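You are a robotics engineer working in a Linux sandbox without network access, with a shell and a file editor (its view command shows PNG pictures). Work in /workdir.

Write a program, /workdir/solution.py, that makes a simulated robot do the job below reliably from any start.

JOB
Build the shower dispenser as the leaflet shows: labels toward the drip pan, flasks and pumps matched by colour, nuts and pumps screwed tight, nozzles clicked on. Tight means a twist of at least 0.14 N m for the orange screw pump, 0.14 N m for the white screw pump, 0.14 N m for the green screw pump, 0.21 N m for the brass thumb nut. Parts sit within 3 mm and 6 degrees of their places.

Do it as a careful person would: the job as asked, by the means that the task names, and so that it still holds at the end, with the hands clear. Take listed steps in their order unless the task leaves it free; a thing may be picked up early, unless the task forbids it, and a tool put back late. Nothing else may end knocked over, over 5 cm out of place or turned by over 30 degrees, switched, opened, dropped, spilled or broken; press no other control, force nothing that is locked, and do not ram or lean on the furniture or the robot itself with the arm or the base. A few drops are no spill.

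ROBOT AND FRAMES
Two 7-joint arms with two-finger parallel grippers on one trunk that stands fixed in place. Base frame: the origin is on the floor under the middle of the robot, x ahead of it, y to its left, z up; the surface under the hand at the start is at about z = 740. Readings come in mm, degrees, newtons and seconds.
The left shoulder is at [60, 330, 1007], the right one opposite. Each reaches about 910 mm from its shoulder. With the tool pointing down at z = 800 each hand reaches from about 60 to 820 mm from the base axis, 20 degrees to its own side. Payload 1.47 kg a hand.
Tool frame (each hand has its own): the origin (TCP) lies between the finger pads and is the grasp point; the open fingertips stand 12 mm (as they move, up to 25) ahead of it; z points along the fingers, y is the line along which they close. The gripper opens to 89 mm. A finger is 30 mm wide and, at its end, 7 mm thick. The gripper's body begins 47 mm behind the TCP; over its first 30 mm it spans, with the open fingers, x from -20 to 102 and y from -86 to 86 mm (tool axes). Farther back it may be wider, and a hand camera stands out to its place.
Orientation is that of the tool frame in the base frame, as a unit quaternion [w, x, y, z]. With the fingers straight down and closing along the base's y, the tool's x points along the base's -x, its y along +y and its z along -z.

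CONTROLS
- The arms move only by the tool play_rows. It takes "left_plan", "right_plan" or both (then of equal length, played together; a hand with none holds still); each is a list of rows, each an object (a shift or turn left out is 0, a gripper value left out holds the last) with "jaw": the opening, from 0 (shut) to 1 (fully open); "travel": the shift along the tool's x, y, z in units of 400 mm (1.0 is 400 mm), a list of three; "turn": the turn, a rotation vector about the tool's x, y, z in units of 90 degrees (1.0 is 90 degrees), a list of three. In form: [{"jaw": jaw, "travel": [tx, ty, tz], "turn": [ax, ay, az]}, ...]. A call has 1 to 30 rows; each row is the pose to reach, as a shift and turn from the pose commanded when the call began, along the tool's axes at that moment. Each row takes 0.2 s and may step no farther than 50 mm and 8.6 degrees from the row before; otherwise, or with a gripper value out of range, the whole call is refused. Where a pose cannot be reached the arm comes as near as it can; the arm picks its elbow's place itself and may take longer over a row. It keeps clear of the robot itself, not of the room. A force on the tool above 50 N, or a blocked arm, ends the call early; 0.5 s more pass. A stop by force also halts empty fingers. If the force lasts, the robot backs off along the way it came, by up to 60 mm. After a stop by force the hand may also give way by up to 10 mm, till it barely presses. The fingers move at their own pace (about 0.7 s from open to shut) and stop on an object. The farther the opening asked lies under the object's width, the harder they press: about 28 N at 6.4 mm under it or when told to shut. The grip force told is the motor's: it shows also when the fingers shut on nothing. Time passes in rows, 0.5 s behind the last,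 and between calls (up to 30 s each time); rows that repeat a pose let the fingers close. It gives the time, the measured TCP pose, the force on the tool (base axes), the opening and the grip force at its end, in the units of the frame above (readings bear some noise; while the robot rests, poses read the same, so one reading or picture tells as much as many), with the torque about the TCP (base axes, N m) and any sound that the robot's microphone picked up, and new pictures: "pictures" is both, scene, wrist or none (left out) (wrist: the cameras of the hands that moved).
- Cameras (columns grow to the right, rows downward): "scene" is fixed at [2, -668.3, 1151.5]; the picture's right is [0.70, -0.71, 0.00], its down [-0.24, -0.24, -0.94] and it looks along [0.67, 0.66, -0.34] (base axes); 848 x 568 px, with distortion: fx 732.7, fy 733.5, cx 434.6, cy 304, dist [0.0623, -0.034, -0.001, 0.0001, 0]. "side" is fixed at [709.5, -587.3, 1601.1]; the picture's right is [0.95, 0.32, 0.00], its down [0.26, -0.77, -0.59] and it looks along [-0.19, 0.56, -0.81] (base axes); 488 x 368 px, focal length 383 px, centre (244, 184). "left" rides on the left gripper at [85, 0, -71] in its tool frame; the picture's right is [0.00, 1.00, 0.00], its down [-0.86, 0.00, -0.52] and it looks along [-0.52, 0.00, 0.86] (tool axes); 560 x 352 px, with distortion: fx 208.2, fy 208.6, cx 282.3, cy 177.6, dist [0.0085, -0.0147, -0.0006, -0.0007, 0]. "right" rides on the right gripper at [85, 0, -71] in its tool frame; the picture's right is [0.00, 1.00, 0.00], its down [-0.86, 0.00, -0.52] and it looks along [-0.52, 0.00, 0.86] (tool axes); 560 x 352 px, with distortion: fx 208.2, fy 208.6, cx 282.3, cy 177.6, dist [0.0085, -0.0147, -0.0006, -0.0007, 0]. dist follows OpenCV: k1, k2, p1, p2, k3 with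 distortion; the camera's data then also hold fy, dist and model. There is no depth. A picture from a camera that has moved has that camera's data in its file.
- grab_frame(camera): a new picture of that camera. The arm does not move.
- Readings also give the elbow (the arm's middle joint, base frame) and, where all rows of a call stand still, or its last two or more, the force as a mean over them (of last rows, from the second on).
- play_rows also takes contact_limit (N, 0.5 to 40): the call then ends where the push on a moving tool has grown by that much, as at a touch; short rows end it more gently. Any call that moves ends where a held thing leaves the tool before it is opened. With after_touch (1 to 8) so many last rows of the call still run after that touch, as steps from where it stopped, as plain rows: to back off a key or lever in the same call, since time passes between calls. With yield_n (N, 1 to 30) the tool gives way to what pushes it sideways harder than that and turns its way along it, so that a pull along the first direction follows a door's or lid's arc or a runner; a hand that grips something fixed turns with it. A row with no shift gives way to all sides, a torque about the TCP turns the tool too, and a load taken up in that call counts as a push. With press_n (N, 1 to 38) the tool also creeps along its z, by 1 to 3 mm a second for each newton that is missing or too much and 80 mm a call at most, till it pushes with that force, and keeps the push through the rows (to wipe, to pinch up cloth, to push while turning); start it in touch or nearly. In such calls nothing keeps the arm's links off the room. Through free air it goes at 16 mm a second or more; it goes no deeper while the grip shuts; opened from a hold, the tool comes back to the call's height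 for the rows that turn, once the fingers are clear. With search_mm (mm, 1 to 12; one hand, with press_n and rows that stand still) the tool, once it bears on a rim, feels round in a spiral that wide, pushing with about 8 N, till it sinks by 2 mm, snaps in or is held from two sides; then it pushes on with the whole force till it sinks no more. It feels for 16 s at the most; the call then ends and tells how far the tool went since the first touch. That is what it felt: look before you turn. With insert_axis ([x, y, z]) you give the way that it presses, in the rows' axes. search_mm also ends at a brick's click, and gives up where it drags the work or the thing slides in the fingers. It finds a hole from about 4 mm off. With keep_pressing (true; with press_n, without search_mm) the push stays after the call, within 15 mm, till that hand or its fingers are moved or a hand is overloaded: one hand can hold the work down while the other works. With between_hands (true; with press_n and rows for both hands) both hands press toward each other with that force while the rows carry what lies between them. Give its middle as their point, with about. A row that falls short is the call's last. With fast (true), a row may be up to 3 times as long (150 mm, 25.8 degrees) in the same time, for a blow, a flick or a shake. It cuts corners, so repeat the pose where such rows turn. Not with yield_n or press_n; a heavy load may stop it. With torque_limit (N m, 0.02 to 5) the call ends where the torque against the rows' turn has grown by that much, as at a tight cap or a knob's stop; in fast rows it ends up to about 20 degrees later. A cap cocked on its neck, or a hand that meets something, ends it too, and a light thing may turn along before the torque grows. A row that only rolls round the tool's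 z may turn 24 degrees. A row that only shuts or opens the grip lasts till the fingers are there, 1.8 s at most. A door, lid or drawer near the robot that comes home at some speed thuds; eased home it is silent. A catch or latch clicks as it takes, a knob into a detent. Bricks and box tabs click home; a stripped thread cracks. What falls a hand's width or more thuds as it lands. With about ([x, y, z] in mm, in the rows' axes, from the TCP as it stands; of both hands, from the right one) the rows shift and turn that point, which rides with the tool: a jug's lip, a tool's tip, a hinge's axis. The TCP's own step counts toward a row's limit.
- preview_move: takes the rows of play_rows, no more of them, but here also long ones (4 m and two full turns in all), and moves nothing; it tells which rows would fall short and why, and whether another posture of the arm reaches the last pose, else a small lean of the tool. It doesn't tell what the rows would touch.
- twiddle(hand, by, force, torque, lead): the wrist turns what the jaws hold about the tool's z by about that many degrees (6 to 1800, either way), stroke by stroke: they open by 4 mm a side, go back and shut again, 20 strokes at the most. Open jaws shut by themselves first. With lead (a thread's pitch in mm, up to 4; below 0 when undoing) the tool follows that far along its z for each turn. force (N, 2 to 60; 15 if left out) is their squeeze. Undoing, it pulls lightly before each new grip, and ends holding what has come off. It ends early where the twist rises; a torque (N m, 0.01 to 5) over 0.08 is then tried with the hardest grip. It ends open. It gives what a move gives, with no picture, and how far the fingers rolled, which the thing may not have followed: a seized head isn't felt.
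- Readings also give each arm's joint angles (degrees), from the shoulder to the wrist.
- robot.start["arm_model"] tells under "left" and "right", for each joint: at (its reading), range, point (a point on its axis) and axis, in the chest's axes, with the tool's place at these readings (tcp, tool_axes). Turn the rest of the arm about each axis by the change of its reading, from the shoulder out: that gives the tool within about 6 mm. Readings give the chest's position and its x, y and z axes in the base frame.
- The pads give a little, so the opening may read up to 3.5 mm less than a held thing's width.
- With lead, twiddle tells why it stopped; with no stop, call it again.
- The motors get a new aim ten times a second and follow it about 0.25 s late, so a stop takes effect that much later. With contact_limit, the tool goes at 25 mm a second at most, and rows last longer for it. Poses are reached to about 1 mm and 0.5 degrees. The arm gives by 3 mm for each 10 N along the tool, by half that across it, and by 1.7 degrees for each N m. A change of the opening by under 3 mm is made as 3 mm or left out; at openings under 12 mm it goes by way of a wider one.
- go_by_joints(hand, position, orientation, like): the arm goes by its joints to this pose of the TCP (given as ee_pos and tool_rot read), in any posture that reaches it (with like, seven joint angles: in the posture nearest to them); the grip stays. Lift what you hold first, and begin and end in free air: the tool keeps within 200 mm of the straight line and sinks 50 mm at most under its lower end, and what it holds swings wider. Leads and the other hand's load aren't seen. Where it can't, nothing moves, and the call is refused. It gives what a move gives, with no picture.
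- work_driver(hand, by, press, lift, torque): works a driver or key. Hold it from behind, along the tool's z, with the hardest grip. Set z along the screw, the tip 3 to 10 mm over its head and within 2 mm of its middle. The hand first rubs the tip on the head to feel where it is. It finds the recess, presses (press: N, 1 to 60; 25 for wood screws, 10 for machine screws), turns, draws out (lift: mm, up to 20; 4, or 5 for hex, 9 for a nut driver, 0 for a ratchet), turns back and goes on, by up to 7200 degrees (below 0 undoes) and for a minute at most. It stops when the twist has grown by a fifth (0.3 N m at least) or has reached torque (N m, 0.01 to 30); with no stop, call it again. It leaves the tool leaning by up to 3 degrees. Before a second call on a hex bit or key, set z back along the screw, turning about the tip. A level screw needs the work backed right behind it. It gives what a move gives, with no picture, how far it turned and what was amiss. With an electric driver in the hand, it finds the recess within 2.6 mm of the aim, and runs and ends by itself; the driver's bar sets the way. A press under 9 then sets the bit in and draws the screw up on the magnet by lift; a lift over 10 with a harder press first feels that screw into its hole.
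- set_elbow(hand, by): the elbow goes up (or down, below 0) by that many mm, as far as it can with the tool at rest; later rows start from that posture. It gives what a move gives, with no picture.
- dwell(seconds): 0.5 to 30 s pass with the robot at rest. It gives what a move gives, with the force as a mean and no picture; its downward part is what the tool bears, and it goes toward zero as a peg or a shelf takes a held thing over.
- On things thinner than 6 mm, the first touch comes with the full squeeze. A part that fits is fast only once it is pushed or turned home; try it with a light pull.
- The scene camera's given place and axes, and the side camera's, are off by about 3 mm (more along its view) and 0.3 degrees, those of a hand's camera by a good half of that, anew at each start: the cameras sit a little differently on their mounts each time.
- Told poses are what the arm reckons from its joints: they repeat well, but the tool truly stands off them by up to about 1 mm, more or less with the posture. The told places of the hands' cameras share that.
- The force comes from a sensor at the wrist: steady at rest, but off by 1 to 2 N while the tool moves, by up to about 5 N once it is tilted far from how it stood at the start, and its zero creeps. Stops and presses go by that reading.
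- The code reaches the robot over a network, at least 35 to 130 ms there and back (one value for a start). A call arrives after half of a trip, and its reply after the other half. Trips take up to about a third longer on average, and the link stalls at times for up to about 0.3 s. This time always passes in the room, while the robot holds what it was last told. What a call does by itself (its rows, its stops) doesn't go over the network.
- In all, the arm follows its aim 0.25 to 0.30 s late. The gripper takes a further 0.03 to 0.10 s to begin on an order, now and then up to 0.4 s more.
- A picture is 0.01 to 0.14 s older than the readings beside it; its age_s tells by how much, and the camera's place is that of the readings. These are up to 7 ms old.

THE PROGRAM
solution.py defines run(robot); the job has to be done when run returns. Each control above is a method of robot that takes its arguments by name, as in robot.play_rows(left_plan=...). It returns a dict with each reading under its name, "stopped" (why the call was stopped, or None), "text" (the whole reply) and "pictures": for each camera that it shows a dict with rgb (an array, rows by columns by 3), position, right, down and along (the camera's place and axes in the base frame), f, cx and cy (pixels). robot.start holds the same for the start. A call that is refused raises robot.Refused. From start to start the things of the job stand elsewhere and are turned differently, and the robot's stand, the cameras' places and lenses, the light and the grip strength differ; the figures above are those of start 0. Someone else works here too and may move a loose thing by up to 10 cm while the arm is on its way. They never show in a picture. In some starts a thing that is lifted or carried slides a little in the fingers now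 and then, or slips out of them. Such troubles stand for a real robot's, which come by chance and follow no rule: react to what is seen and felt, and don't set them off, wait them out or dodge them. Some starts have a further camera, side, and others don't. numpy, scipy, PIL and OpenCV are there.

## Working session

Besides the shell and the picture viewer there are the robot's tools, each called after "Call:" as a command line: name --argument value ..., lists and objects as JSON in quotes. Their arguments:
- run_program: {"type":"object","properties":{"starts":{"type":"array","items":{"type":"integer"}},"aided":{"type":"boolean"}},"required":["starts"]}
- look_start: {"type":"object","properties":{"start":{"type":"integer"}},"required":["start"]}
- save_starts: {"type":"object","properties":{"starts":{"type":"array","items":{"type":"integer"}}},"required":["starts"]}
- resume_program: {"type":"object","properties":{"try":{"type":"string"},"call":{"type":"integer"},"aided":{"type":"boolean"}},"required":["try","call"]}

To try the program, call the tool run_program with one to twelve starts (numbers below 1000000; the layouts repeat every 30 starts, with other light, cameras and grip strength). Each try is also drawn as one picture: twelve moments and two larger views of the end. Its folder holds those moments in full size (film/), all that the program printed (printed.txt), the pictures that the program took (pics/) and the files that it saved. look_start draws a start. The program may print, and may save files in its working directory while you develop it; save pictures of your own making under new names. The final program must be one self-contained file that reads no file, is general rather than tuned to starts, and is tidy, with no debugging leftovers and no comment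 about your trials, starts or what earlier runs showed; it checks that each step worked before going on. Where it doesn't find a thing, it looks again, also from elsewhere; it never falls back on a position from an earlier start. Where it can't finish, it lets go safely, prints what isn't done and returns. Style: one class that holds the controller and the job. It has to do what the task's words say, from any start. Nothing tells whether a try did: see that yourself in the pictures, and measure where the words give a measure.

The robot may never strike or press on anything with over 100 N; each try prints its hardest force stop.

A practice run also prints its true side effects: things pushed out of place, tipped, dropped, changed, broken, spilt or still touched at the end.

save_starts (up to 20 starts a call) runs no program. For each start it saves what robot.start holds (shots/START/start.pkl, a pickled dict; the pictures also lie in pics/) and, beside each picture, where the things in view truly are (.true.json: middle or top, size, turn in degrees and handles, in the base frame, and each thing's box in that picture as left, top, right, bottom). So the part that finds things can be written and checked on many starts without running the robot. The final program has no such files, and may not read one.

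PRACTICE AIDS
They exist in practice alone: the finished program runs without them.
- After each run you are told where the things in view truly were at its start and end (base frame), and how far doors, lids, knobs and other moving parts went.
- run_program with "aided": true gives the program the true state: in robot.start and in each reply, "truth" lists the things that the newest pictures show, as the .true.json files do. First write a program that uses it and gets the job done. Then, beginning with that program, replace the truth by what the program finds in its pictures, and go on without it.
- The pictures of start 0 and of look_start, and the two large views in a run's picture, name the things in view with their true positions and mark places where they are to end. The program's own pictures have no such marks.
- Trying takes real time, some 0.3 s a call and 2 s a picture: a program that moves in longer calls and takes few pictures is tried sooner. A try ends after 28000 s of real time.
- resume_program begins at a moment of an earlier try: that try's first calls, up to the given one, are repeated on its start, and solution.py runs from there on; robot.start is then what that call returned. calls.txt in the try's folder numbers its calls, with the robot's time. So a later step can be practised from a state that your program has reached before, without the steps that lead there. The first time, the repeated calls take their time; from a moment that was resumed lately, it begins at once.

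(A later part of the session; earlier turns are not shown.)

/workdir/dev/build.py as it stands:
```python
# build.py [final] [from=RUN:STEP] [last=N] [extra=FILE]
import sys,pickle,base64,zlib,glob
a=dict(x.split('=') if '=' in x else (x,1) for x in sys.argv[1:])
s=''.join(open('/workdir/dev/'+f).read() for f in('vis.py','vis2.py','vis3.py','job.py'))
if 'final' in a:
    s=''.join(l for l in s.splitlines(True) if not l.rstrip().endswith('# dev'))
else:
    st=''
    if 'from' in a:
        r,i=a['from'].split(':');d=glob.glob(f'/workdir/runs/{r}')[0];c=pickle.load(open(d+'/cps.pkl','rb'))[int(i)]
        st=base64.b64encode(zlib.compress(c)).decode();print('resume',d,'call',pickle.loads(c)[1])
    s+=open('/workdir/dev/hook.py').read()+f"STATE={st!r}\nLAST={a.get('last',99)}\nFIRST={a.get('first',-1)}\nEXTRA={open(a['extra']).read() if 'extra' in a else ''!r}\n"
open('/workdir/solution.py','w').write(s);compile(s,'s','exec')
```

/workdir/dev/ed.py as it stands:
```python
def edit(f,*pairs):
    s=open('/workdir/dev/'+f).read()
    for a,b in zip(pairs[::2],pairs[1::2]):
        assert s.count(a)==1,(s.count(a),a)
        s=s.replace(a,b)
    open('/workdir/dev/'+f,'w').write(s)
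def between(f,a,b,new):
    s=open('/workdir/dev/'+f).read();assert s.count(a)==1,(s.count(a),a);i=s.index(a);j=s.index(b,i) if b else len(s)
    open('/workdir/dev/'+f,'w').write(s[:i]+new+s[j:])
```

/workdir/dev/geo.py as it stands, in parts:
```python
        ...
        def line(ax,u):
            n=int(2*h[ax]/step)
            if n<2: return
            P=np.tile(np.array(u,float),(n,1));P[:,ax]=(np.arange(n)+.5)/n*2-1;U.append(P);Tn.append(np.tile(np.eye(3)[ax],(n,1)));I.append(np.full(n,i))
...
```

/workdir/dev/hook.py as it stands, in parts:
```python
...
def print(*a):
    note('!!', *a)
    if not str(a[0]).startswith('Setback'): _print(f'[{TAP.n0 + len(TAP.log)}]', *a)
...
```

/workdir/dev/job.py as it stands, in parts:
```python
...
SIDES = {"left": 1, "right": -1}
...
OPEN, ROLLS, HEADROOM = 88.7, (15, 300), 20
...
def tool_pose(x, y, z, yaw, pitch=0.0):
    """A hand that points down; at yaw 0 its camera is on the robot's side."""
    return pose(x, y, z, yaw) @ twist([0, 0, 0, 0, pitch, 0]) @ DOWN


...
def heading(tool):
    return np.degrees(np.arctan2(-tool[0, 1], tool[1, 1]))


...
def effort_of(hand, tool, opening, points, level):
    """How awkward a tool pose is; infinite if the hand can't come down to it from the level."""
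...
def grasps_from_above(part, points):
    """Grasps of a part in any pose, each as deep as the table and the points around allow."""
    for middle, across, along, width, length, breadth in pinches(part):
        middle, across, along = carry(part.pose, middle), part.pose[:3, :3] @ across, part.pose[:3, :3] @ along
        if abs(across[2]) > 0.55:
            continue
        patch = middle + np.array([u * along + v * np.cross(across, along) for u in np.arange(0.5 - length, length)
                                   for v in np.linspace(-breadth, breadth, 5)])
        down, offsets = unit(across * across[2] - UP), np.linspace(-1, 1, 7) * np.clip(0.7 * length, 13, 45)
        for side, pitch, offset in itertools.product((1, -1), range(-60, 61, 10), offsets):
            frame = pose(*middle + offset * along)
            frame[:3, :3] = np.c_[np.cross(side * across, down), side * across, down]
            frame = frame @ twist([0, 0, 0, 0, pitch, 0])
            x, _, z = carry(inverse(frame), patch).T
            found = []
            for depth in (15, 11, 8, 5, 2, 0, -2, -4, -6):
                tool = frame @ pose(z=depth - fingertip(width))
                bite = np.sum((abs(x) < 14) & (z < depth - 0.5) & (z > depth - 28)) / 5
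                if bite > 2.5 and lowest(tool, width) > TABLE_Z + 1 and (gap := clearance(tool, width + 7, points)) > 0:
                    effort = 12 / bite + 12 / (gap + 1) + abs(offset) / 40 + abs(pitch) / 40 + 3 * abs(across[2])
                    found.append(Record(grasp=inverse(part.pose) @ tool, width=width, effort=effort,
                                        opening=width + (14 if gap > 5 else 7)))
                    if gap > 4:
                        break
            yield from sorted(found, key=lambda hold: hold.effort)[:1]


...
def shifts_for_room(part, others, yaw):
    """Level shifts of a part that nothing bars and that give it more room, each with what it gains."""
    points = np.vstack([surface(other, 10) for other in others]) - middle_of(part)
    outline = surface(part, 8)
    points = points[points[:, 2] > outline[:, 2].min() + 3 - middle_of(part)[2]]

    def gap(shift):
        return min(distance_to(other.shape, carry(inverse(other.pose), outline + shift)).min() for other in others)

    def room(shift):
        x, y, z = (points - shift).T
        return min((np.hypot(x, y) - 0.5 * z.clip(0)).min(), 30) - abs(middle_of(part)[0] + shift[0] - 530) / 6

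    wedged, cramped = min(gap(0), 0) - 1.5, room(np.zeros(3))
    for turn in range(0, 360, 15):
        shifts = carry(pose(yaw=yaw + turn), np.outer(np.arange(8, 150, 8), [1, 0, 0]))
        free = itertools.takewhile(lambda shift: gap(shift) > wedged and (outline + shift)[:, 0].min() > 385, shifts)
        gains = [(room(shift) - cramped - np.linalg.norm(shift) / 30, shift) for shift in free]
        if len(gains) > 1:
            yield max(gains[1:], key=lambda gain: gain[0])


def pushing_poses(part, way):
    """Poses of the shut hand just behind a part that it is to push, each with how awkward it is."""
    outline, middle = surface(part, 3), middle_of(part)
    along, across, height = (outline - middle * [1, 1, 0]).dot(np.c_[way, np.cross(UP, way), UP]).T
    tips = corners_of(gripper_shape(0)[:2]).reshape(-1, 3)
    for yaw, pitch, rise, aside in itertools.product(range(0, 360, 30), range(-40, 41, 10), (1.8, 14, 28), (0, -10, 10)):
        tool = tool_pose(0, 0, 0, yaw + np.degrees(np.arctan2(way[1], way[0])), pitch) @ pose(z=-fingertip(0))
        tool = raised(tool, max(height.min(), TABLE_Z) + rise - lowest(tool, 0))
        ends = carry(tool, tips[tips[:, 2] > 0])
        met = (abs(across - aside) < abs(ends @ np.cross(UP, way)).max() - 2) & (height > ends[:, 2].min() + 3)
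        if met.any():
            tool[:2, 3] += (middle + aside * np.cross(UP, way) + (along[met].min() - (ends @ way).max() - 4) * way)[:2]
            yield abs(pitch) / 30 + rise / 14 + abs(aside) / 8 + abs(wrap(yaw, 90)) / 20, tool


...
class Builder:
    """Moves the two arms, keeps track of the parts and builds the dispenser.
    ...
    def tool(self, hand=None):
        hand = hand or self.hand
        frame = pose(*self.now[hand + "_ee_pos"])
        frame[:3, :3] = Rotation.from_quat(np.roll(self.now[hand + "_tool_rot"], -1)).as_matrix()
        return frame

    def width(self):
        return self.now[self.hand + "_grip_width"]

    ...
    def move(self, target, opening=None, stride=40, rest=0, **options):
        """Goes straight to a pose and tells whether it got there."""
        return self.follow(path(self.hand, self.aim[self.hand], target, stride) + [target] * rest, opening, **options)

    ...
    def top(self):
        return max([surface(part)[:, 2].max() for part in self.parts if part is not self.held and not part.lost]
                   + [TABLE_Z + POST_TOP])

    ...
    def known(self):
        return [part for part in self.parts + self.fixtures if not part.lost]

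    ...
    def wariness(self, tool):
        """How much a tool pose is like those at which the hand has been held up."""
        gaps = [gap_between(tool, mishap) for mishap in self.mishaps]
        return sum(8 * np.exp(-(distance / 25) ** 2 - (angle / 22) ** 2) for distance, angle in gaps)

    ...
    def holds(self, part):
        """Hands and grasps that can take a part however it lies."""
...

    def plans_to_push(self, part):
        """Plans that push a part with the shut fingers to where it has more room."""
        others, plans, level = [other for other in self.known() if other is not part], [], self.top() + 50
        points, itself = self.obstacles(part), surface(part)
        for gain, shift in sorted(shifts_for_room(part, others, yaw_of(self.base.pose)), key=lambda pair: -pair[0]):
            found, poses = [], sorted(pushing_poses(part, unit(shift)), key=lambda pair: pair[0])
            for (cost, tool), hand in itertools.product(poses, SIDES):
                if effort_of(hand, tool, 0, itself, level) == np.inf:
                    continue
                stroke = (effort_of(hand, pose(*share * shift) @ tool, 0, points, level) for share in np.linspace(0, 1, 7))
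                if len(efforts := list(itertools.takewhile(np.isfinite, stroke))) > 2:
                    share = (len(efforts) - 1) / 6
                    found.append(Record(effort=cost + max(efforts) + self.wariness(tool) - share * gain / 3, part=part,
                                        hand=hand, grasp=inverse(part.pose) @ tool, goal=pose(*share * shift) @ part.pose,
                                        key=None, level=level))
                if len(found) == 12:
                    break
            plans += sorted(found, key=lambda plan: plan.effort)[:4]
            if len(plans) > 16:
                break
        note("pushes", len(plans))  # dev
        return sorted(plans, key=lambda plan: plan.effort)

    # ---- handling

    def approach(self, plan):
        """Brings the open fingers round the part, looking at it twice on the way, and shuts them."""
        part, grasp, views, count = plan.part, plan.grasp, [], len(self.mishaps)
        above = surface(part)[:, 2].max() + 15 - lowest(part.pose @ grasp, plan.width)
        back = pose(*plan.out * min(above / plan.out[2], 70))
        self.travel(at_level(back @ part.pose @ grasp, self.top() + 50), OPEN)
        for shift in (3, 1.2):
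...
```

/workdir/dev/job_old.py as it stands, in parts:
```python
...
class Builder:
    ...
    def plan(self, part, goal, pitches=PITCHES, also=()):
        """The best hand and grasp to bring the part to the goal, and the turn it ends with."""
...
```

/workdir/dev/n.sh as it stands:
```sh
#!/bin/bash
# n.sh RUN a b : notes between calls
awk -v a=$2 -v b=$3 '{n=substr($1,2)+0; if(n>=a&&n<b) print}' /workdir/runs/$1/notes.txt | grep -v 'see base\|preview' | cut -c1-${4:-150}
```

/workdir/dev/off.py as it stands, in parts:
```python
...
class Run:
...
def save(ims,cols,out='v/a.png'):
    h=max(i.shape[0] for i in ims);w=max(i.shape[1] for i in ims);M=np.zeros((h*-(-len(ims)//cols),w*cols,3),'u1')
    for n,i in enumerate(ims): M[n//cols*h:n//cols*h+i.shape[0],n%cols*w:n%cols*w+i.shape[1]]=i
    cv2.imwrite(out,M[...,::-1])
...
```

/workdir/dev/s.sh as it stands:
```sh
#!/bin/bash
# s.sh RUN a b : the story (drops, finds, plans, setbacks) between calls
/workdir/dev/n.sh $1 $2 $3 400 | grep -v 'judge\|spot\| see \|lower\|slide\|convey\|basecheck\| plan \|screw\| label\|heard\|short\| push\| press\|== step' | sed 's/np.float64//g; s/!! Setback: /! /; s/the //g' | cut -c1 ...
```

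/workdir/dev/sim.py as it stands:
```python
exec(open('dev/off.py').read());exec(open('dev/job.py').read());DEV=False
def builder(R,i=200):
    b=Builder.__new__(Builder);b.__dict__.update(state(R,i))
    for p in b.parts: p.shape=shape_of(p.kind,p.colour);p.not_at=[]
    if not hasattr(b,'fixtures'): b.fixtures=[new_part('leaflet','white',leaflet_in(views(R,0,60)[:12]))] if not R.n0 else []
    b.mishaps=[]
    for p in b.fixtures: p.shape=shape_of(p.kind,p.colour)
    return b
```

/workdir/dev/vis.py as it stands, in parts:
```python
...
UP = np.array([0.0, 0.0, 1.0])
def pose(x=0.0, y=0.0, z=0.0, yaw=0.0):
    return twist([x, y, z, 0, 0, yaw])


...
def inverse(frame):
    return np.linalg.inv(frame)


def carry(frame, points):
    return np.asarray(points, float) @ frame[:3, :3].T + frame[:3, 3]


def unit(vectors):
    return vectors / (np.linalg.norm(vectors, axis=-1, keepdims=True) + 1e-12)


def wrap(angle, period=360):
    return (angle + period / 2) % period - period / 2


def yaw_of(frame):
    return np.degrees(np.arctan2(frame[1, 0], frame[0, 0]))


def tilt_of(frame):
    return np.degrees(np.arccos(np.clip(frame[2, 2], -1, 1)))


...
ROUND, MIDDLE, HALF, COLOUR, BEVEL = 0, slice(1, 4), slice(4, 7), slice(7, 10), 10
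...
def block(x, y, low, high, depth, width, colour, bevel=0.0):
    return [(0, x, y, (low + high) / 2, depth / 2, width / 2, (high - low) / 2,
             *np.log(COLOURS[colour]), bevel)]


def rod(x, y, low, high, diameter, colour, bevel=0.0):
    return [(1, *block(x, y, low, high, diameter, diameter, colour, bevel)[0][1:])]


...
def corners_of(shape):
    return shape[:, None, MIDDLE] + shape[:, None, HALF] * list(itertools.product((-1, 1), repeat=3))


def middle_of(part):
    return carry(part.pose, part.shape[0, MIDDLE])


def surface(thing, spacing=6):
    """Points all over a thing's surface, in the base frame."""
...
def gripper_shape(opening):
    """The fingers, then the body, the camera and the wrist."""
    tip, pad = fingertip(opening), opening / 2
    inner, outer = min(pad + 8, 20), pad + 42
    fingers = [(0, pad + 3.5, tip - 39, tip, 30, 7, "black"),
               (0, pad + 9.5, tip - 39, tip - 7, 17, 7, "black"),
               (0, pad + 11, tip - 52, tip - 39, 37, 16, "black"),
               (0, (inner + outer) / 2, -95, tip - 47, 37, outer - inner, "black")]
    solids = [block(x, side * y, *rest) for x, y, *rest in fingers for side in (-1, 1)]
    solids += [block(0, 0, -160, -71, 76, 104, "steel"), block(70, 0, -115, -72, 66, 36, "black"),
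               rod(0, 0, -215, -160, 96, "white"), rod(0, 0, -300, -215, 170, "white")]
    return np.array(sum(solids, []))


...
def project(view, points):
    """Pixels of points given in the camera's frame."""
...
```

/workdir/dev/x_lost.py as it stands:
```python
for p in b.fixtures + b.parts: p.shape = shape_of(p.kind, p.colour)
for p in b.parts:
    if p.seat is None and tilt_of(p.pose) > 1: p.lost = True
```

View /workdir/runs/023_start72/film.png

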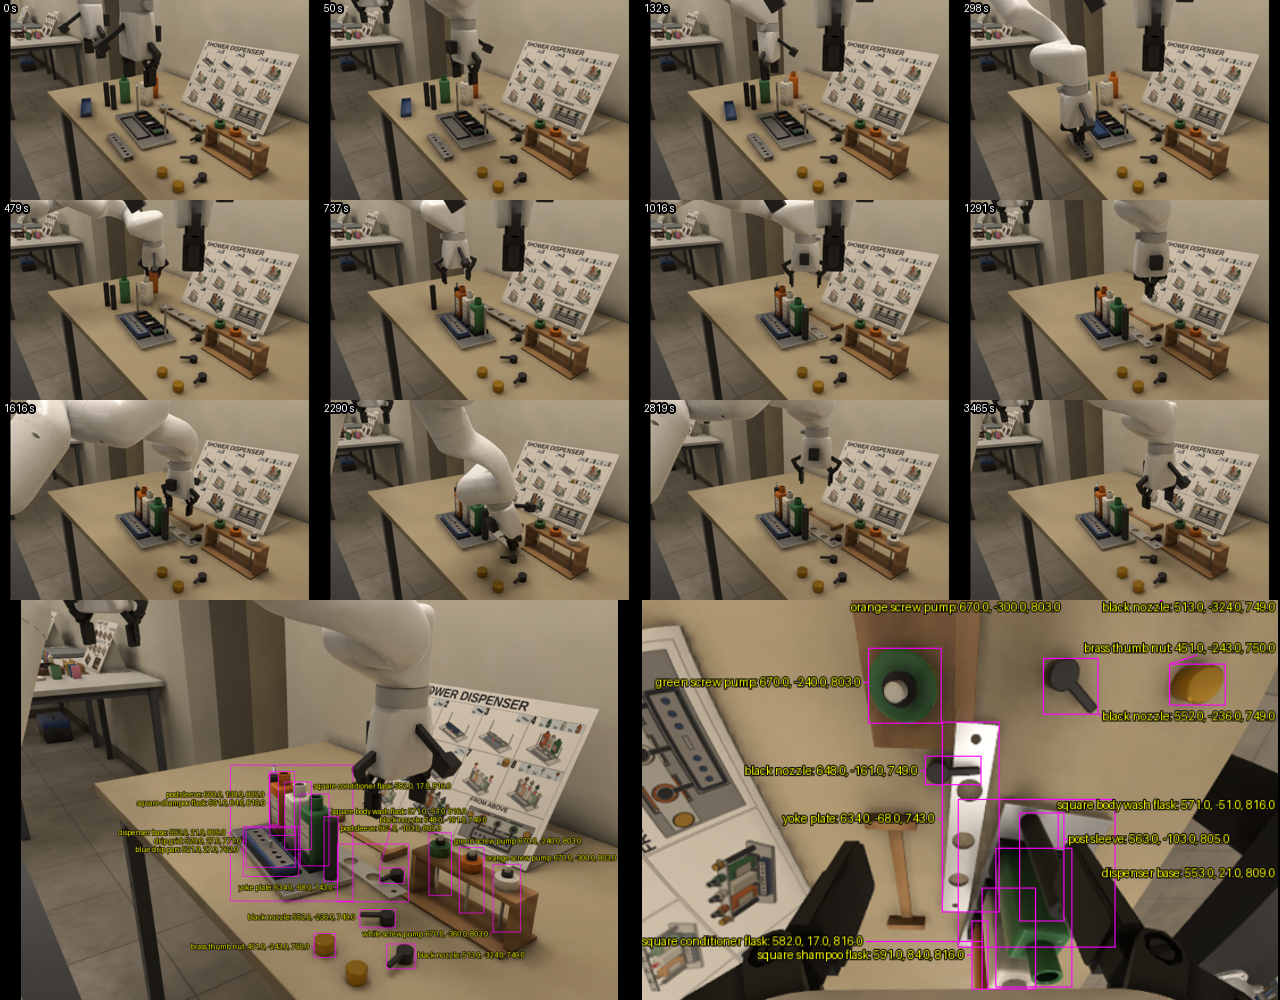

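```bash
cd /workdir && python3 - <<'E'
import cv2,numpy as np
F='runs/023_start72/film/'
ims=[cv2.imread(F+f) for f in('03_298s.png','07_1291s.png','08_1616s.png','09_2290s.png','10_2819s.png','11_3465s.png')];print(ims[0].shape)
h,w=ims[0].shape[:2];s=w/298
C=[(128,120),(190,70),(170,85),(183,125),(175,50),(198,75)]
out=[cv2.resize(cv2.getRectSubPix(i,(int(110*s),int(110*s)),(c[0]*s,c[1]*s)),(520,520),interpolation=cv2.INTER_CUBIC) for i,c in zip(ims,C)]
cv2.imwrite('v/a.png',np.vstack([np.hstack(out[:3]),np.hstack(out[3:])]))
E
```

```text
(400, 640, 3)
```

View /workdir/v/a.png

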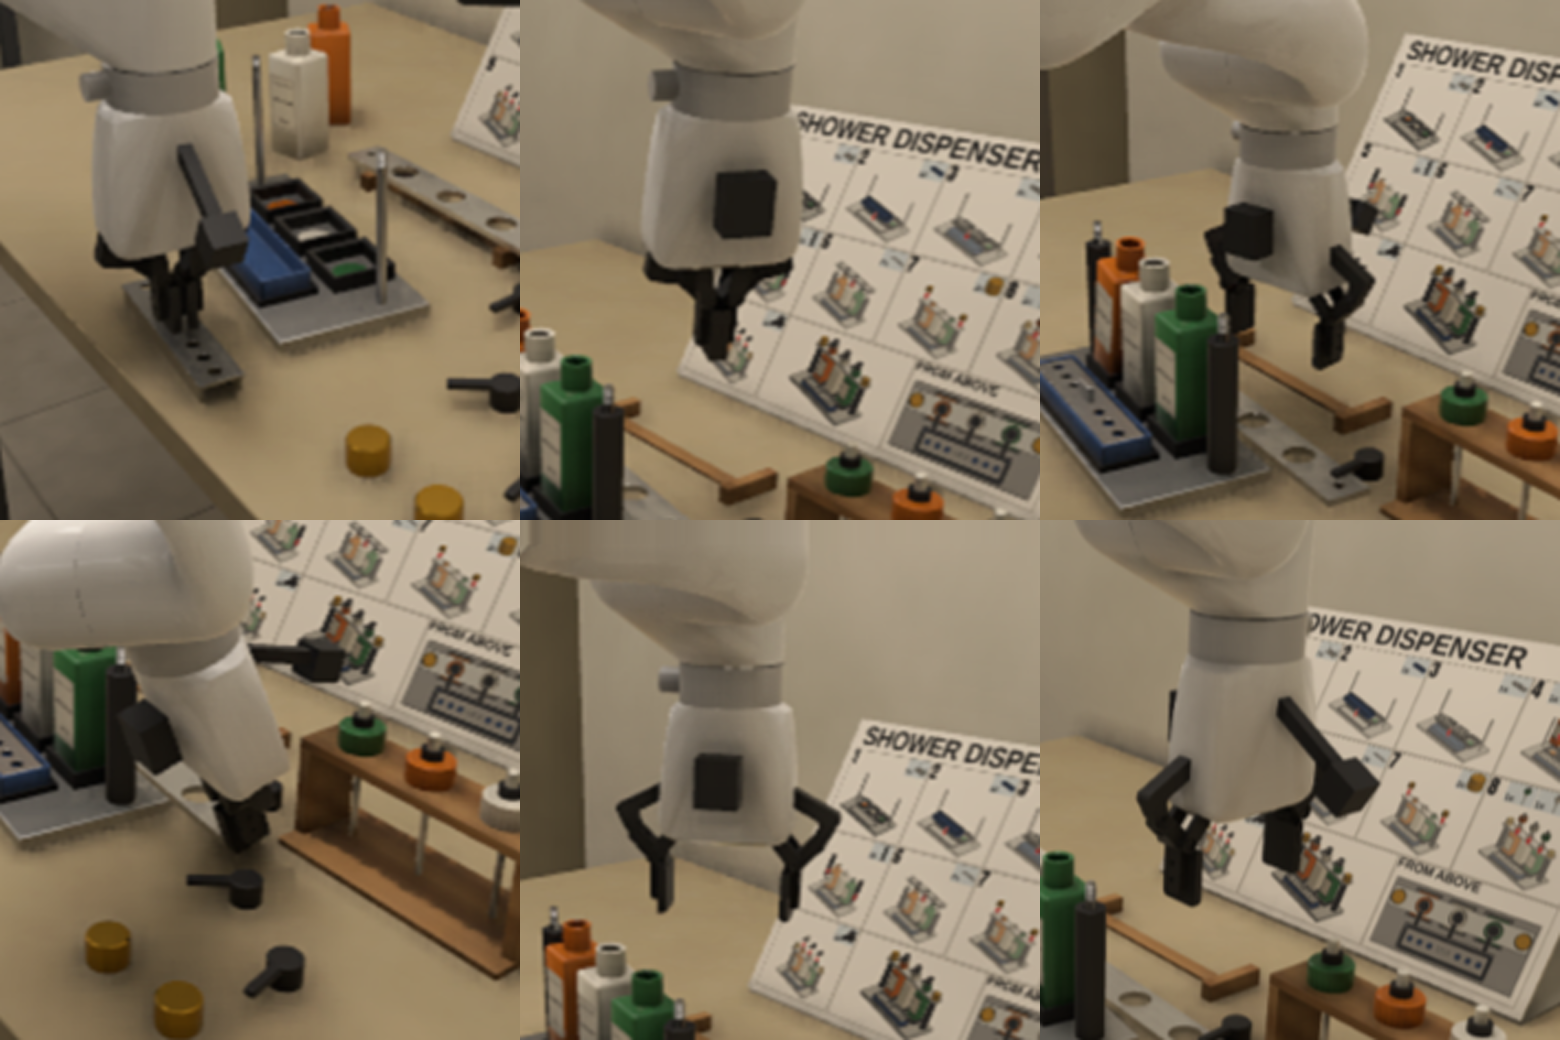

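```bash
cd /workdir && cat > solution.py <<'E'
import pickle
E
python3 - <<'E'
s=''.join(open('/workdir/dev/'+f).read() for f in('vis.py','vis2.py','vis3.py','job.py'))
s+='''
import pickle
DEV=True
def note(*a): pass
def show(f): return ''
def extra(f): return ''
def run(robot):
    b=Builder(robot);out=[]
    for yaw,op in((44.5,OPEN),(44.5,0),(-45.5,OPEN),(-45.5,0),(-135.5,30)):
        b.move(tool_pose(330,-345,960,yaw),op,rest=3)
        r=robot.play_rows(right_plan=[{}]*2,pictures="scene");out.append((r['pictures']['scene'],b.tool(),b.width()))
    pickle.dump(out,open('hand.pkl','wb'))
'''
open('/workdir/solution.py','w').write(s)
E
```

```text
(no output)
```

Call:
run_program --starts '[0]'

```text
start 0: the program ran to its end; ended at 32 s after 13 calls; force stops 0; side effects: none; picture: runs/024_start0/film.png
truly, at the start (base frame, mm): dispenser base middle [600.0, -40.0, 809.0], turned -88.0 degrees; square shampoo flask middle [756.0, 351.0, 803.0], turned -65.0 degrees; square conditioner flask middle [645.0, 188.0, 803.0], turned -101.0 degrees; square body wash flask middle [723.0, 243.0, 803.0], turned -70.0 degrees; yoke plate middle [715.0, 0.0, 759.0], turned -90.0 degrees; post sleeve middle [439.0, 167.0, 793.0], turned -95.0 degrees; post sleeve middle [587.0, 269.0, 793.0], turned -80.0 degrees; blue drip pan middle [515.0, 330.0, 750.0], turned -91.0 degrees; drip grid middle [446.0, 26.0, 755.0], turned -96.0 degrees; orange screw pump middle [670.0, -300.0, 803.0], turned -90.0 degrees; black nozzle middle [527.0, -219.0, 749.0], turned -96.0 degrees; white screw pump middle [670.0, -360.0, 803.0], turned -90.0 degrees; black nozzle middle [500.0, -290.0, 749.0], turned -107.0 degrees; green screw pump middle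 [670.0, -240.0, 803.0], turned -90.0 degrees; black nozzle middle [495.0, -385.0, 749.0], turned -116.0 degrees; brass thumb nut middle [406.0, -128.0, 750.0], turned -84.0 degrees
truly, at the end (base frame, mm): dispenser base middle [600.0, -40.0, 809.0], turned -88.0 degrees; square shampoo flask middle [756.0, 351.0, 803.0], turned -65.0 degrees; square conditioner flask middle [645.0, 188.0, 803.0], turned -101.0 degrees; square body wash flask middle [723.0, 243.0, 803.0], turned -70.0 degrees; yoke plate middle [715.0, 0.0, 759.0], turned -90.0 degrees; post sleeve middle [439.0, 167.0, 793.0], turned -95.0 degrees; post sleeve middle [587.0, 269.0, 793.0], turned -80.0 degrees; blue drip pan middle [515.0, 330.0, 750.0], turned -91.0 degrees; drip grid middle [446.0, 26.0, 755.0], turned -96.0 degrees; orange screw pump middle [670.0, -300.0, 803.0], turned -90.0 degrees; black nozzle middle [527.0, -219.0, 749.0], turned -96.0 degrees; white screw pump middle [670.0, -360.0, 803.0], turned -90.0 degrees; black nozzle middle [500.0, -290.0, 749.0], turned -107.0 degrees; green screw pump middle [670.0, -240.0, 803.0], turned -90.0 degrees; black nozzle middle [495.0, -385.0, 749.0], turned -116.0 degrees; brass thumb nut middle [406.0, -128.0, 750.0], turned -84.0 degrees
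```

```bash
cd /workdir && cat > dev/q2.py <<'E'
exec(open('dev/off.py').read())
D=pickle.load(open('runs/024_start0/hand.pkl','rb'));ims=[]
for lens,tool,w in D[:5]:
    cam=np.eye(4);cam[:3,:3]=np.array([lens['right'],lens['down'],lens['along']]).T;cam[:3,3]=lens['position']
    v=Record(lens=lens);sc=2.2;im=cv2.resize(np.asarray(lens['rgb']),None,fx=sc,fy=sc,interpolation=cv2.INTER_CUBIC);im=np.uint8(255*(im/255)**.7)
    P=lambda p:(project(v,carry(inverse(cam)@tool,p))+.5)*sc-.5
    for s,c in zip(gripper_shape(w),corners_of(gripper_shape(w))):
        if s[0]:
            a=np.linspace(0,6.3,40);c=np.vstack([np.c_[s[1]+s[4]*np.cos(a),s[2]+s[4]*np.sin(a),0*a+s[3]+k*s[6]] for k in(-1,1)])
            cv2.polylines(im,[cv2.convexHull(P(c).astype(np.int32))],True,(0,255,255),1)
        else:
            u=P(c).astype(int)
            for i in range(8):
                for j in range(i):
                    if bin(i^j).count('1')==1: cv2.line(im,tuple(u[i]),tuple(u[j]),(0,255,0),1)
    ims.append(cv2.getRectSubPix(im,(640,900),tuple(map(float,P(np.array([0,0,-105.]))))))
save([ims[i] for i in eval(sys.argv[1])],3)
E
python3 dev/q2.py 0,2,3
```

```text
(no output)
```

View /workdir/v/a.png

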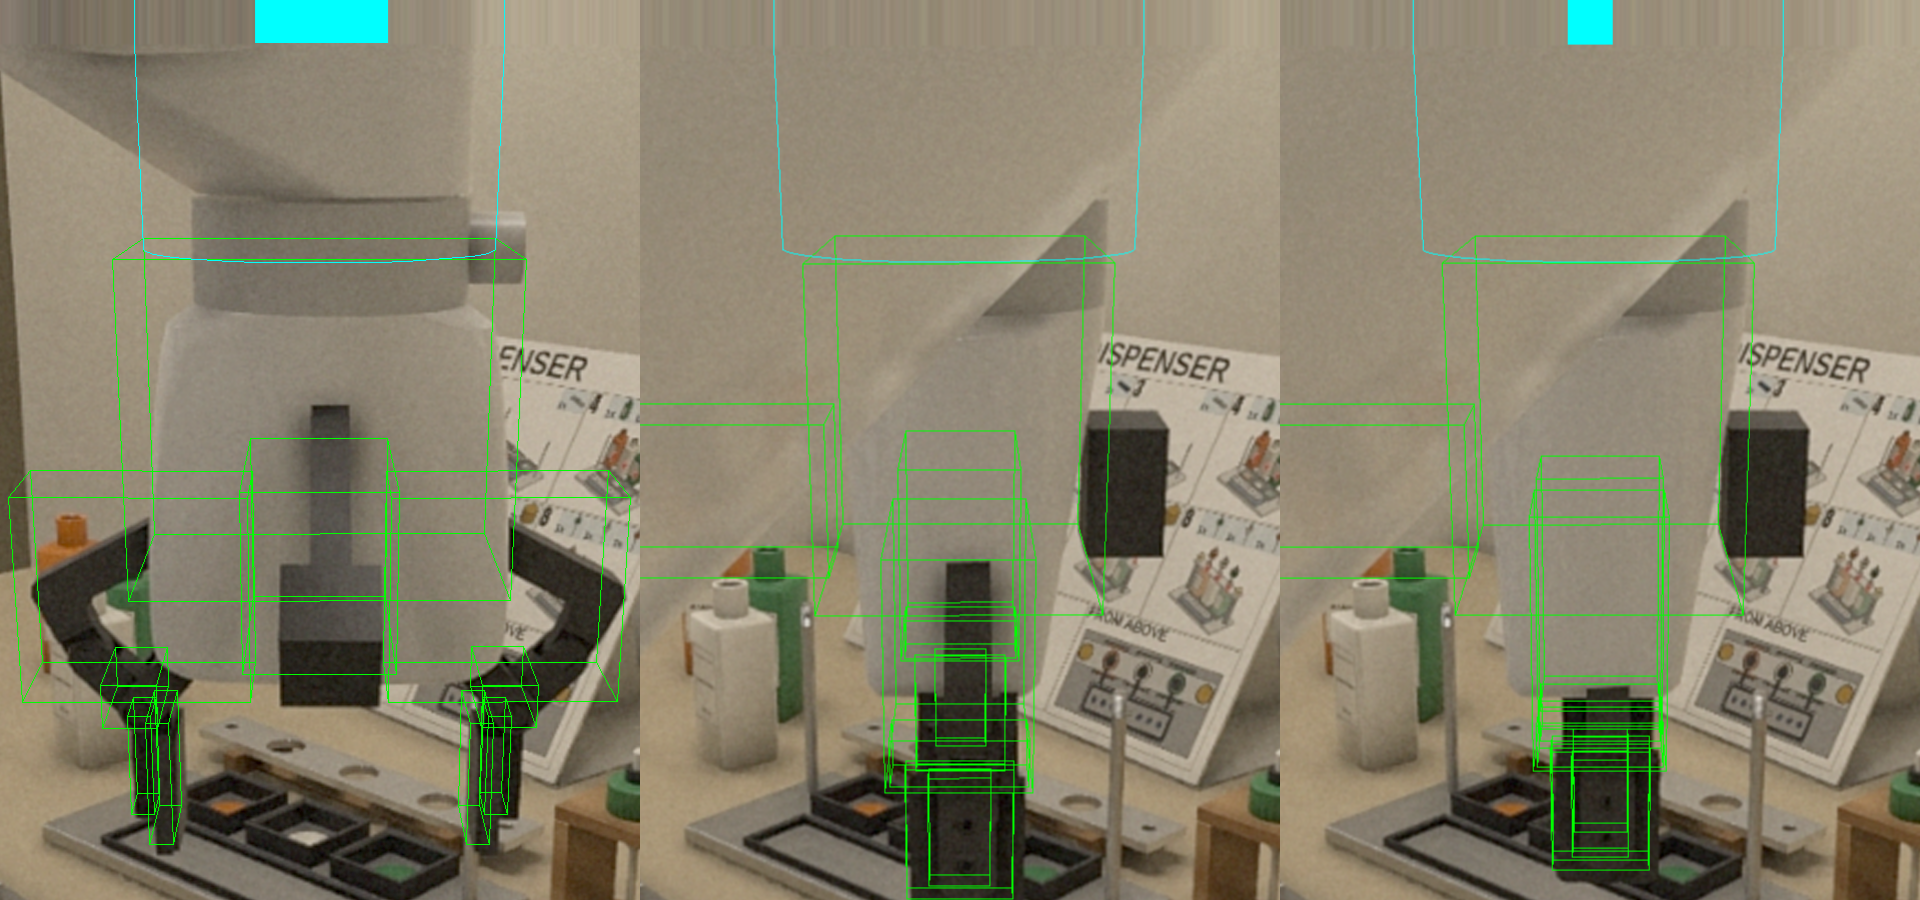

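```bash
cd /workdir && cat dev/tplan.py && python3 - <<'E'
exec(open('/workdir/dev/ed.py').read())
edit('vis.py','''    solids += [block(0, 0, -160, -71, 76, 104, "steel"), block(70, 0, -115, -72, 66, 36, "black"),
               rod(0, 0, -215, -160, 96, "white"), rod(0, 0, -300, -215, 170, "white")]''',
'''    solids += [block(0, 0, -71, -47, 48, 102, "white"), block(0, 0, -160, -71, 74, 104, "white"),
               block(-47, 0, -115, -73, 24, 38, "black"), block(70, 0, -115, -63, 66, 30, "black"),
               rod(0, 0, -215, -160, 96, "white"), rod(0, 0, -300, -215, 170, "white")]''',
'''"""The fingers, then the body, the camera and the wrist."""''','''"""The fingers, then the body, the box on its back, the camera and the wrist."""''')
edit('job.py','''np.linspace(-1, 1, 7) * np.clip(0.7 * length, 13, 45)''','''np.linspace(-1, 1, 9) * max(0.82 * length, 13)''',
'''    outline = surface(part, 8)
    points = points[points[:, 2] > outline[:, 2].min() + 3 - middle_of(part)[2]]''','''    outline = surface(part, 8) + 2 * UP
    points = points[points[:, 2] > outline[:, 2].min() - middle_of(part)[2]]''',
'''min(gap(0), 0) - 1.5,''','''min(gap(0), 0) - 1,''',
'''np.arange(8, 150, 8)''','''np.arange(8, 110 + part.shape[0, HALF].max(), 8)''',
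'''    for yaw, pitch, rise, aside in itertools.product(range(0, 360, 30), range(-40, 41, 10), (1.8, 14, 28), (0, -10, 10)):''',
'''    asides = np.linspace(-1, 1, 5) * min(abs(across).max() + 3, 30)
    for yaw, pitch, rise, aside in itertools.product(range(0, 360, 30), range(-40, 41, 10), (1.8, 14, 28), asides):''',
'''abs(aside) / 8 + abs(wrap(yaw, 90)) / 20''','''abs(aside) / 12 + abs(wrap(yaw, 90)) / 20''')
between('job.py','    def plans_to_push(self, part):','    # ---- handling','''    def plans_to_push(self, part):
        """Plans that push a part with the shut fingers toward where it has more room."""
        others, plans, level = [other for other in self.known() if other is not part], [], self.top() + 50
        points, itself = np.vstack([surface(other, 9) for other in others]), surface(part)
        for gain, shift in sorted(shifts_for_room(part, others, yaw_of(self.base.pose)), key=lambda pair: -pair[0]):
            found, poses = [], sorted(pushing_poses(part, unit(shift)), key=lambda pair: pair[0])
            shifts = [pose(*length * unit(shift)) for length in np.arange(0, min(np.linalg.norm(shift) + 10, 140), 11)]
            for (cost, tool), hand in itertools.product(poses, SIDES):
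                if len(found) < 60 and effort_of(hand, tool, 0, itself, level) < np.inf:
                    stroke = (effort_of(hand, step @ tool, 0, points, level) for step in shifts)
                    if len(efforts := list(itertools.takewhile(np.isfinite, stroke))) > 2:
                        effort = cost + np.mean(efforts) + self.wariness(tool) - gain / 3 - len(efforts) / 2
                        found.append(Record(effort=effort, part=part, hand=hand, grasp=inverse(part.pose) @ tool,
                                            goal=shifts[len(efforts) - 1] @ part.pose, key=None, level=level))
            plans += sorted(found, key=lambda plan: plan.effort)[:4]
            if len(plans) > 12:
                break
        note("pushes", len(plans))  # dev
        return sorted(plans, key=lambda plan: plan.effort)

''')
E
cat > dev/q.py <<'E'
exec(open('dev/sim.py').read())
for r,k in(('022_start72','the yoke'),('023_start72','the yoke')):
    R=Run(r);b=builder(R);b.rounds=0
    p=[p for p in b.parts if p.name==k][0];print(show(b.base.pose),show(p.pose))
    for _ in range(3):
        if b.holds(p): break
        t=time.time();P=b.plans_to_push(p);print(time.time()-t)
        for q in P[:3]: T=p.pose@q.grasp;print(round(q.effort,1),q.hand,(q.goal-p.pose)[:3,3],T[:3,3],round(heading(T)),round(180-tilt_of(T)))
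        p.pose=P[0].goal
E
time OMP_NUM_THREADS=1 timeout 560 python3 dev/q.py
```

```text
# best plan effort per step for all layouts (truth poses, no preview)
exec(open('dev/sim.py').read())
note=lambda *a:None
for s in map(int,sys.argv[1:]):
    al={}
    for f in glob.glob(f'shots/{s}/pics/*.true.json'):
        for t in json.load(open(f))['things']: al[(t['name'],tuple(t['centre']))]=t
    b=Builder.__new__(Builder);b.hand='right';b.held=None;b.mishaps=[];b.parts=[];b.pockets=dict(orange=68,white=0,green=-68)
    for t in al.values():
        n=t['name'];k='yoke' if 'yoke' in n else [k for k in OUTLINES if k in n][-1];x,y,z=t['centre'];a=t['yaw']+90
        if k=='nozzle': x+=14.5*np.cos(np.radians(a));y+=14.5*np.sin(np.radians(a))
        c={'flask':'orange' if 'shampoo' in n else 'white' if 'cond' in n else 'green','pump':n.split()[0],'pan':'blue','grid':'steel','yoke':'steel','nut':'brass'}.get(k,'black')
        p=new_part(k,c,pose(x,y,TABLE_Z+{'yoke':16,'pump':81.3}.get(k,0),a))
        if k=='base': b.base=p;b.parts.insert(0,p)
        else: b.parts.append(p)
    b.fixtures=[new_part('trestle','wood',pose(715,0,740)),new_part('rack','wood',pose(670,-300,740))];out=[]
    for k,c,seat in b.steps():
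        L=b.loose(k,c)
        if not L: continue
        P=sum((b.plans(p,b.base.pose@seat,[0] if k=='nut' else PITCHES) for p in L),[]);P.sort(key=lambda p:p.effort)
        p=P[0].part if P else L[0];out.append(k[:2]+(f'{P[0].effort:.0f}' if P else f'--{len(b.holds(p))}'));p.seat=seat;p.pose=b.base.pose@seat
    print(s,' '.join(out),flush=True)
(553.7 21.9 739.0|0.2 -0.1 -8.7) (641.8 9.3 740.0|0.0 0.0 -6.5)
holds 0
pushes 16
28.404178380966187
-12.1 right [14.93 97.87  0.  ] [ 637.14 -138.7   768.29] 171 10
-10.3 right [ 4.98 32.62  0.  ] [ 623.68 -137.2   768.29] 171 10
-9.4 right [ 4.98 32.62  0.  ] [ 627.72 -137.82  769.73] 171 20
holds 4
(553.7 21.9 739.0|0.2 -0.1 -8.7) (634.5 -68.1 740.0|0.0 0.0 -3.3)
holds 0
pushes 4
1.3433685302734375
1.4 left [ 3.32 21.75  0.  ] [ 600.17 -212.74  770.31] -9 30
1.4 right [ 3.32 21.75  0.  ] [ 600.17 -212.74  770.31] -9 30
1.5 right [ 3.32 21.75  0.  ] [ 603.96 -213.31  769.73] -9 20
holds 0
pushes 8
2.520807981491089
2.7 right [ 3.32 21.75  0.  ] [ 600.65 -190.55  766.06] -9 0
3.6 right [ 3.32 21.75  0.  ] [ 599.66 -197.04  766.06] -39 0
3.6 right [ 3.32 21.75  0.  ] [ 600.65 -190.55  766.06] 171 0
holds 0
pushes 8
2.6874186992645264
-5.0 right [ 6.63 43.5   0.  ] [ 593.25 -187.36  770.03] -129 40
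-3.9 right [ 6.63 43.5   0.  ] [ 595.22 -185.94  770.31] -129 30
-3.1 left [ 3.32 21.75  0.  ] [ 588.72 -179.23  770.03] 21 40
real	0m36.492s
user	0m36.289s
sys	0m0.101s
```

```bash
cd /workdir && (OMP_NUM_THREADS=1 timeout 570 python3 dev/tplan.py $(seq 0 14) > v/r1.txt & OMP_NUM_THREADS=1 timeout 570 python3 dev/tplan.py $(seq 15 29) > v/r2.txt; wait); cat v/r1.txt v/r2.txt; python3 dev/build.py from=022_start72:200 first=7 extra=dev/x_lost.py
```

```text
0 pa7 gr5 fl7 fl5 fl6 sl4 sl7 yo--67 nu5 pu7 pu6 pu6 no4 no3 no4
1 pa7 gr5 fl12 fl5 fl5 sl4 sl6 yo8 nu5 pu6 pu6 pu6 no4 no5 no5
2 pa7 gr5 fl4 fl5 fl6 sl4 sl7 yo8 nu6 pu7 pu6 pu6 no4 no4 no5
3 pa7 gr5 fl4 fl--100 fl--86 sl4 sl6 yo9 nu5 pu6 pu6 pu6 no4 no5 no6
4 pa7 gr5 fl6 fl8 fl4 sl4 sl5 yo8 nu6 pu7 pu6 pu6 no4 no5 no5
5 pa7 gr5 fl6 fl5 fl6 sl4 sl4 yo9 nu5 pu7 pu6 pu6 no5 no5 no5
6 pa7 gr5 fl6 fl4 fl4 sl4 sl5 yo8 nu5 pu7 pu6 pu6 no4 no5 no5
7 pa7 gr5 fl4 fl--77 fl6 sl4 sl6 yo10 nu5 pu7 pu6 pu6 no4 no5 no6
8 pa7 gr5 fl4 fl6 fl--111 sl4 sl7 yo8 nu5 pu7 pu6 pu6 no4 no5 no5
9 pa9 gr5 fl4 fl5 fl--73 sl4 sl6 yo9 nu5 pu6 pu6 pu6 no4 no4 no5
10 pa7 gr5 fl4 fl4 fl6 sl4 sl7 yo8 nu5 pu6 pu6 pu6 no3 no3 no5
11 pa7 gr5 fl4 fl--70 fl6 sl4 sl5 yo8 nu6 pu7 pu6 pu6 no4 no5 no5
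12 pa7 gr5 fl7 fl4 fl4 sl4 sl5 yo8 nu7 pu7 pu6 pu6 no4 no5 no--71
13 pa7 gr5 fl4 fl4 fl6 sl4 sl6 yo8 nu5 pu6 pu6 pu6 no4 no4 no4
14 pa7 gr5 fl4 fl4 fl5 sl4 sl6 yo8 nu4 pu6 pu6 pu6 no4 no5 no5
15 pa7 gr5 fl8 fl4 fl--35 sl4 sl6 yo8 nu4 pu6 pu6 pu6 no4 no4 no5
16 pa7 gr5 fl4 fl4 fl7 sl4 sl7 yo11 nu6 pu7 pu7 pu6 no4 no5 no5
17 pa7 gr5 fl10 fl--14 fl6 sl4 sl9 yo--17 nu5 pu7 pu6 pu6 no4 no3 no5
18 pa8 gr5 fl4 fl4 fl5 sl4 sl5 yo8 nu5 pu6 pu6 pu6 no3 no4 no5
19 pa7 gr5 fl4 fl4 fl5 sl4 sl7 yo8 nu5 pu6 pu6 pu6 no4 no5 no6
20 pa7 gr5 fl5 fl4 fl--36 sl4 sl5 yo8 nu5 pu6 pu6 pu6 no3 no3 no3
21 pa7 gr5 fl4 fl10 fl6 sl4 sl6 yo8 nu5 pu6 pu6 pu6 no5 no5 no5
22 pa10 gr5 fl4 fl4 fl4 sl4 sl5 yo8 nu5 pu7 pu6 pu6 no4 no5 no5
23 pa7 gr5 fl4 fl4 fl6 sl4 sl4 yo8 nu5 pu6 pu6 pu6 no5 no7 no--129
24 pa7 gr5 fl4 fl4 fl6 sl4 sl3 yo8 nu5 pu6 pu6 pu6 no4 no5 no7
25 pa7 gr5 fl6 fl4 fl5 sl4 sl6 yo9 nu5 pu6 pu6 pu6 no3 no5 no5
26 pa7 gr5 fl4 fl5 fl4 sl4 sl5 yo8 nu5 pu7 pu6 pu6 no5 no5 no5
27 pa7 gr5 fl4 fl4 fl5 sl4 sl5 yo8 nu5 pu6 pu6 pu6 no5 no5 no5
28 pa7 gr5 fl4 fl4 fl6 sl4 sl4 yo8 nu5 pu6 pu6 pu6 no3 no8 no5
29 pa7 gr5 fl7 fl4 fl5 sl4 sl6 yo10 nu5 pu7 pu7 pu6 no5 no5 no5
resume /workdir/runs/022_start72 call 451
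```

```bash
cd /workdir && grep -c aside runs/019*/notes.txt runs/021*/notes.txt | tr '\n' ' '; grep -h -B3 aside runs/019_start3[789]/notes.txt runs/021_start4[57]/notes.txt | grep -v see | cut -c1-100
```

```text
runs/019_start36/notes.txt:1 runs/019_start37/notes.txt:2 runs/019_start38/notes.txt:1 runs/019_start39/notes.txt:2 runs/019_start40/notes.txt:0 runs/019_start41/notes.txt:1 runs/019_start42/notes.txt:0 runs/019_start43/notes.txt:1 runs/021_start44/notes.txt:0 runs/021_start45/notes.txt:1 runs/021_start46/notes.txt:1 runs/021_start47/notes.txt:2 [86] preview left hand would fall short: row 2 (row 2: the arm is stretched; short by 5.0 mm and 3.0
[87] preview left hand would fall short: row 2 (row 2: the arm is stretched; short by 10.0 mm and 7.
[88] plan ('left', 20, 90) 6.7
[88] aside (420.0 60.0 740.0|0.0 0.0 0.0)
--
[132]  label 6.7
[132] == step 3 flask white t=276.8 cpu=49
[133] plan ('left', 0, 180) 4.9
[133] aside (528.0 240.0 740.0|0.0 0.0 -15.0)
--
[140]  label 3.8
[140] == step 4 flask green t=295.0 cpu=51
[141] plan ('left', 8, 180) 4.9
[141] aside (420.0 0.0 740.0|0.0 0.0 0.0)
--
[159] == step 2 flask orange t=321.1 cpu=48
[160] plan ('right', 25, 270) 6.4
[160] aside (420.0 300.0 740.0|0.0 0.0 0.0)
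--
[236]  label 3.6
[236] == step 4 flask green t=463.1 cpu=59
[237] plan ('left', 15, 180) 6.1
[237] aside (420.0 -40.0 740.0|0.0 0.0 15.0)
--
[139]  label 3.6
[139] == step 4 flask green t=303.3 cpu=66
[140] plan ('left', 15, 180) 5.8
[140] aside (480.0 450.0 740.0|0.0 0.0 15.0)
--
[87] preview left hand would fall short: row 1, 2 (row 1: the arm is stretched; short by 6.0 mm and 
[88] preview left hand would fall short: row 2, 3 (row 2: the arm is stretched; short by 24.0 mm and
[90] plan ('right', 25, 270) 7.4
[90] aside (450.0 125.0 740.0|0.0 0.0 0.0)
--
[132]  label 6.0
[132] == step 3 flask white t=286.9 cpu=64
[133] plan ('left', 15, 180) 5.3
[133] aside (480.0 450.0 740.0|0.0 0.0 0.0)
```

Call:
resume_program --try "022_start72" --call 451

```text
start 72: the program ran to its end; ended at 2690 s after 536 calls; force stops 0; side effects: none; picture: runs/025_start72/film.png
truly, at the start (base frame, mm): dispenser base middle [553.0, 21.0, 809.0], turned -99.0 degrees; square shampoo flask middle [767.0, 272.0, 803.0], turned -120.0 degrees; square conditioner flask middle [691.0, 213.0, 803.0], turned -78.0 degrees; square body wash flask middle [625.0, 295.0, 803.0], turned -113.0 degrees; yoke plate middle [715.0, 0.0, 759.0], turned -90.0 degrees; post sleeve middle [547.0, 250.0, 793.0], turned -70.0 degrees; post sleeve middle [540.0, 301.0, 793.0], turned -63.0 degrees; blue drip pan middle [449.0, 317.0, 750.0], turned -111.0 degrees; drip grid middle [421.0, -50.0, 755.0], turned -96.0 degrees; orange screw pump middle [670.0, -300.0, 803.0], turned -90.0 degrees; black nozzle middle [648.0, -161.0, 749.0], turned -85.0 degrees; white screw pump middle [670.0, -360.0, 803.0], turned -90.0 degrees; black nozzle middle [552.0, -236.0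, 749.0], turned -128.0 degrees; green screw pump middle [670.0, -240.0, 803.0], turned -90.0 degrees; black nozzle middle [513.0, -324.0, 749.0], turned -76.0 degrees; brass thumb nut middle [451.0, -243.0, 750.0], turned -68.0 degrees
truly, at the end (base frame, mm): dispenser base middle [552.0, 21.0, 809.0], turned -99.0 degrees; square shampoo flask middle [592.0, 85.0, 815.0], turned -99.0 degrees; square conditioner flask middle [582.0, 17.0, 815.0], turned -99.0 degrees; square body wash flask middle [571.0, -50.0, 815.0], turned -99.0 degrees; yoke plate middle [582.0, 17.0, 861.0], turned -99.0 degrees; post sleeve middle [563.0, -103.0, 805.0], turned -115.0 degrees; post sleeve middle [600.0, 138.0, 805.0], turned -33.0 degrees; blue drip pan middle [520.0, 27.0, 762.0], turned -99.0 degrees; drip grid middle [520.0, 27.0, 771.0], turned -99.0 degrees; orange screw pump middle [592.0, 85.0, 848.0], turned -23.0 degrees; black nozzle middle [557.0, -48.0, 900.0], turned -99.0 degrees; white screw pump middle [582.0, 17.0, 848.0], turned -55.0 degrees; black nozzle middle [578.0, 87.0, 900.0], turned -99.0 degrees; green screw pump middle [571.0, -50.0, 848.0], turned -53.0 degrees; black nozzle middle [567.0, 19.0, 900.0], turned -99.0 degrees; brass thumb nut middle [599.0, 138.0, 874.0], turned -41.0 degrees
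[987] all done
```

```bash
cd /workdir && dev/s.sh 025_start72 0 3000 150 | grep -v ' grip ' | head -30; python3 dev/build.py from=022_start53:200 first=2 extra=dev/x_lost.py
```

```text
[451] holds 0
[455] shove (641.8 9.3 740.0|0.0 0.0 -6.5) by [14.93 97.87  0.  ] from (637.1 -138.7 768.3|-178.1 13.5 15.6) 10
[498] found yoke (650.7 102.6 740.0|0.0 0.0 175.7) 0 [650.65 102.61 743.  ] 0.78
[498] ! yoke had to be moved first.
[498] holds 4
[499] lay (480.0 450.0 740.5|0.0 0.0 180.0) 0 tilts 0 0
[552] found yoke (480.0 451.0 740.0|0.0 0.0 179.9) 0 [480.02 450.95 743.  ] 0.71
[552] ! yoke had to be moved first.
[896] holds 60
[898] lay (495.0 -225.0 740.0|0.0 0.0 30.0) 0 tilts 0 0
[946] found nozzle (495.2 -224.6 740.0|0.0 0.0 30.4) 0 [ 495.21 -224.63  749.  ] 0.76
[946] ! nozzle had to be moved first.
[987] !! all done
resume /workdir/runs/022_start53 call 217
```

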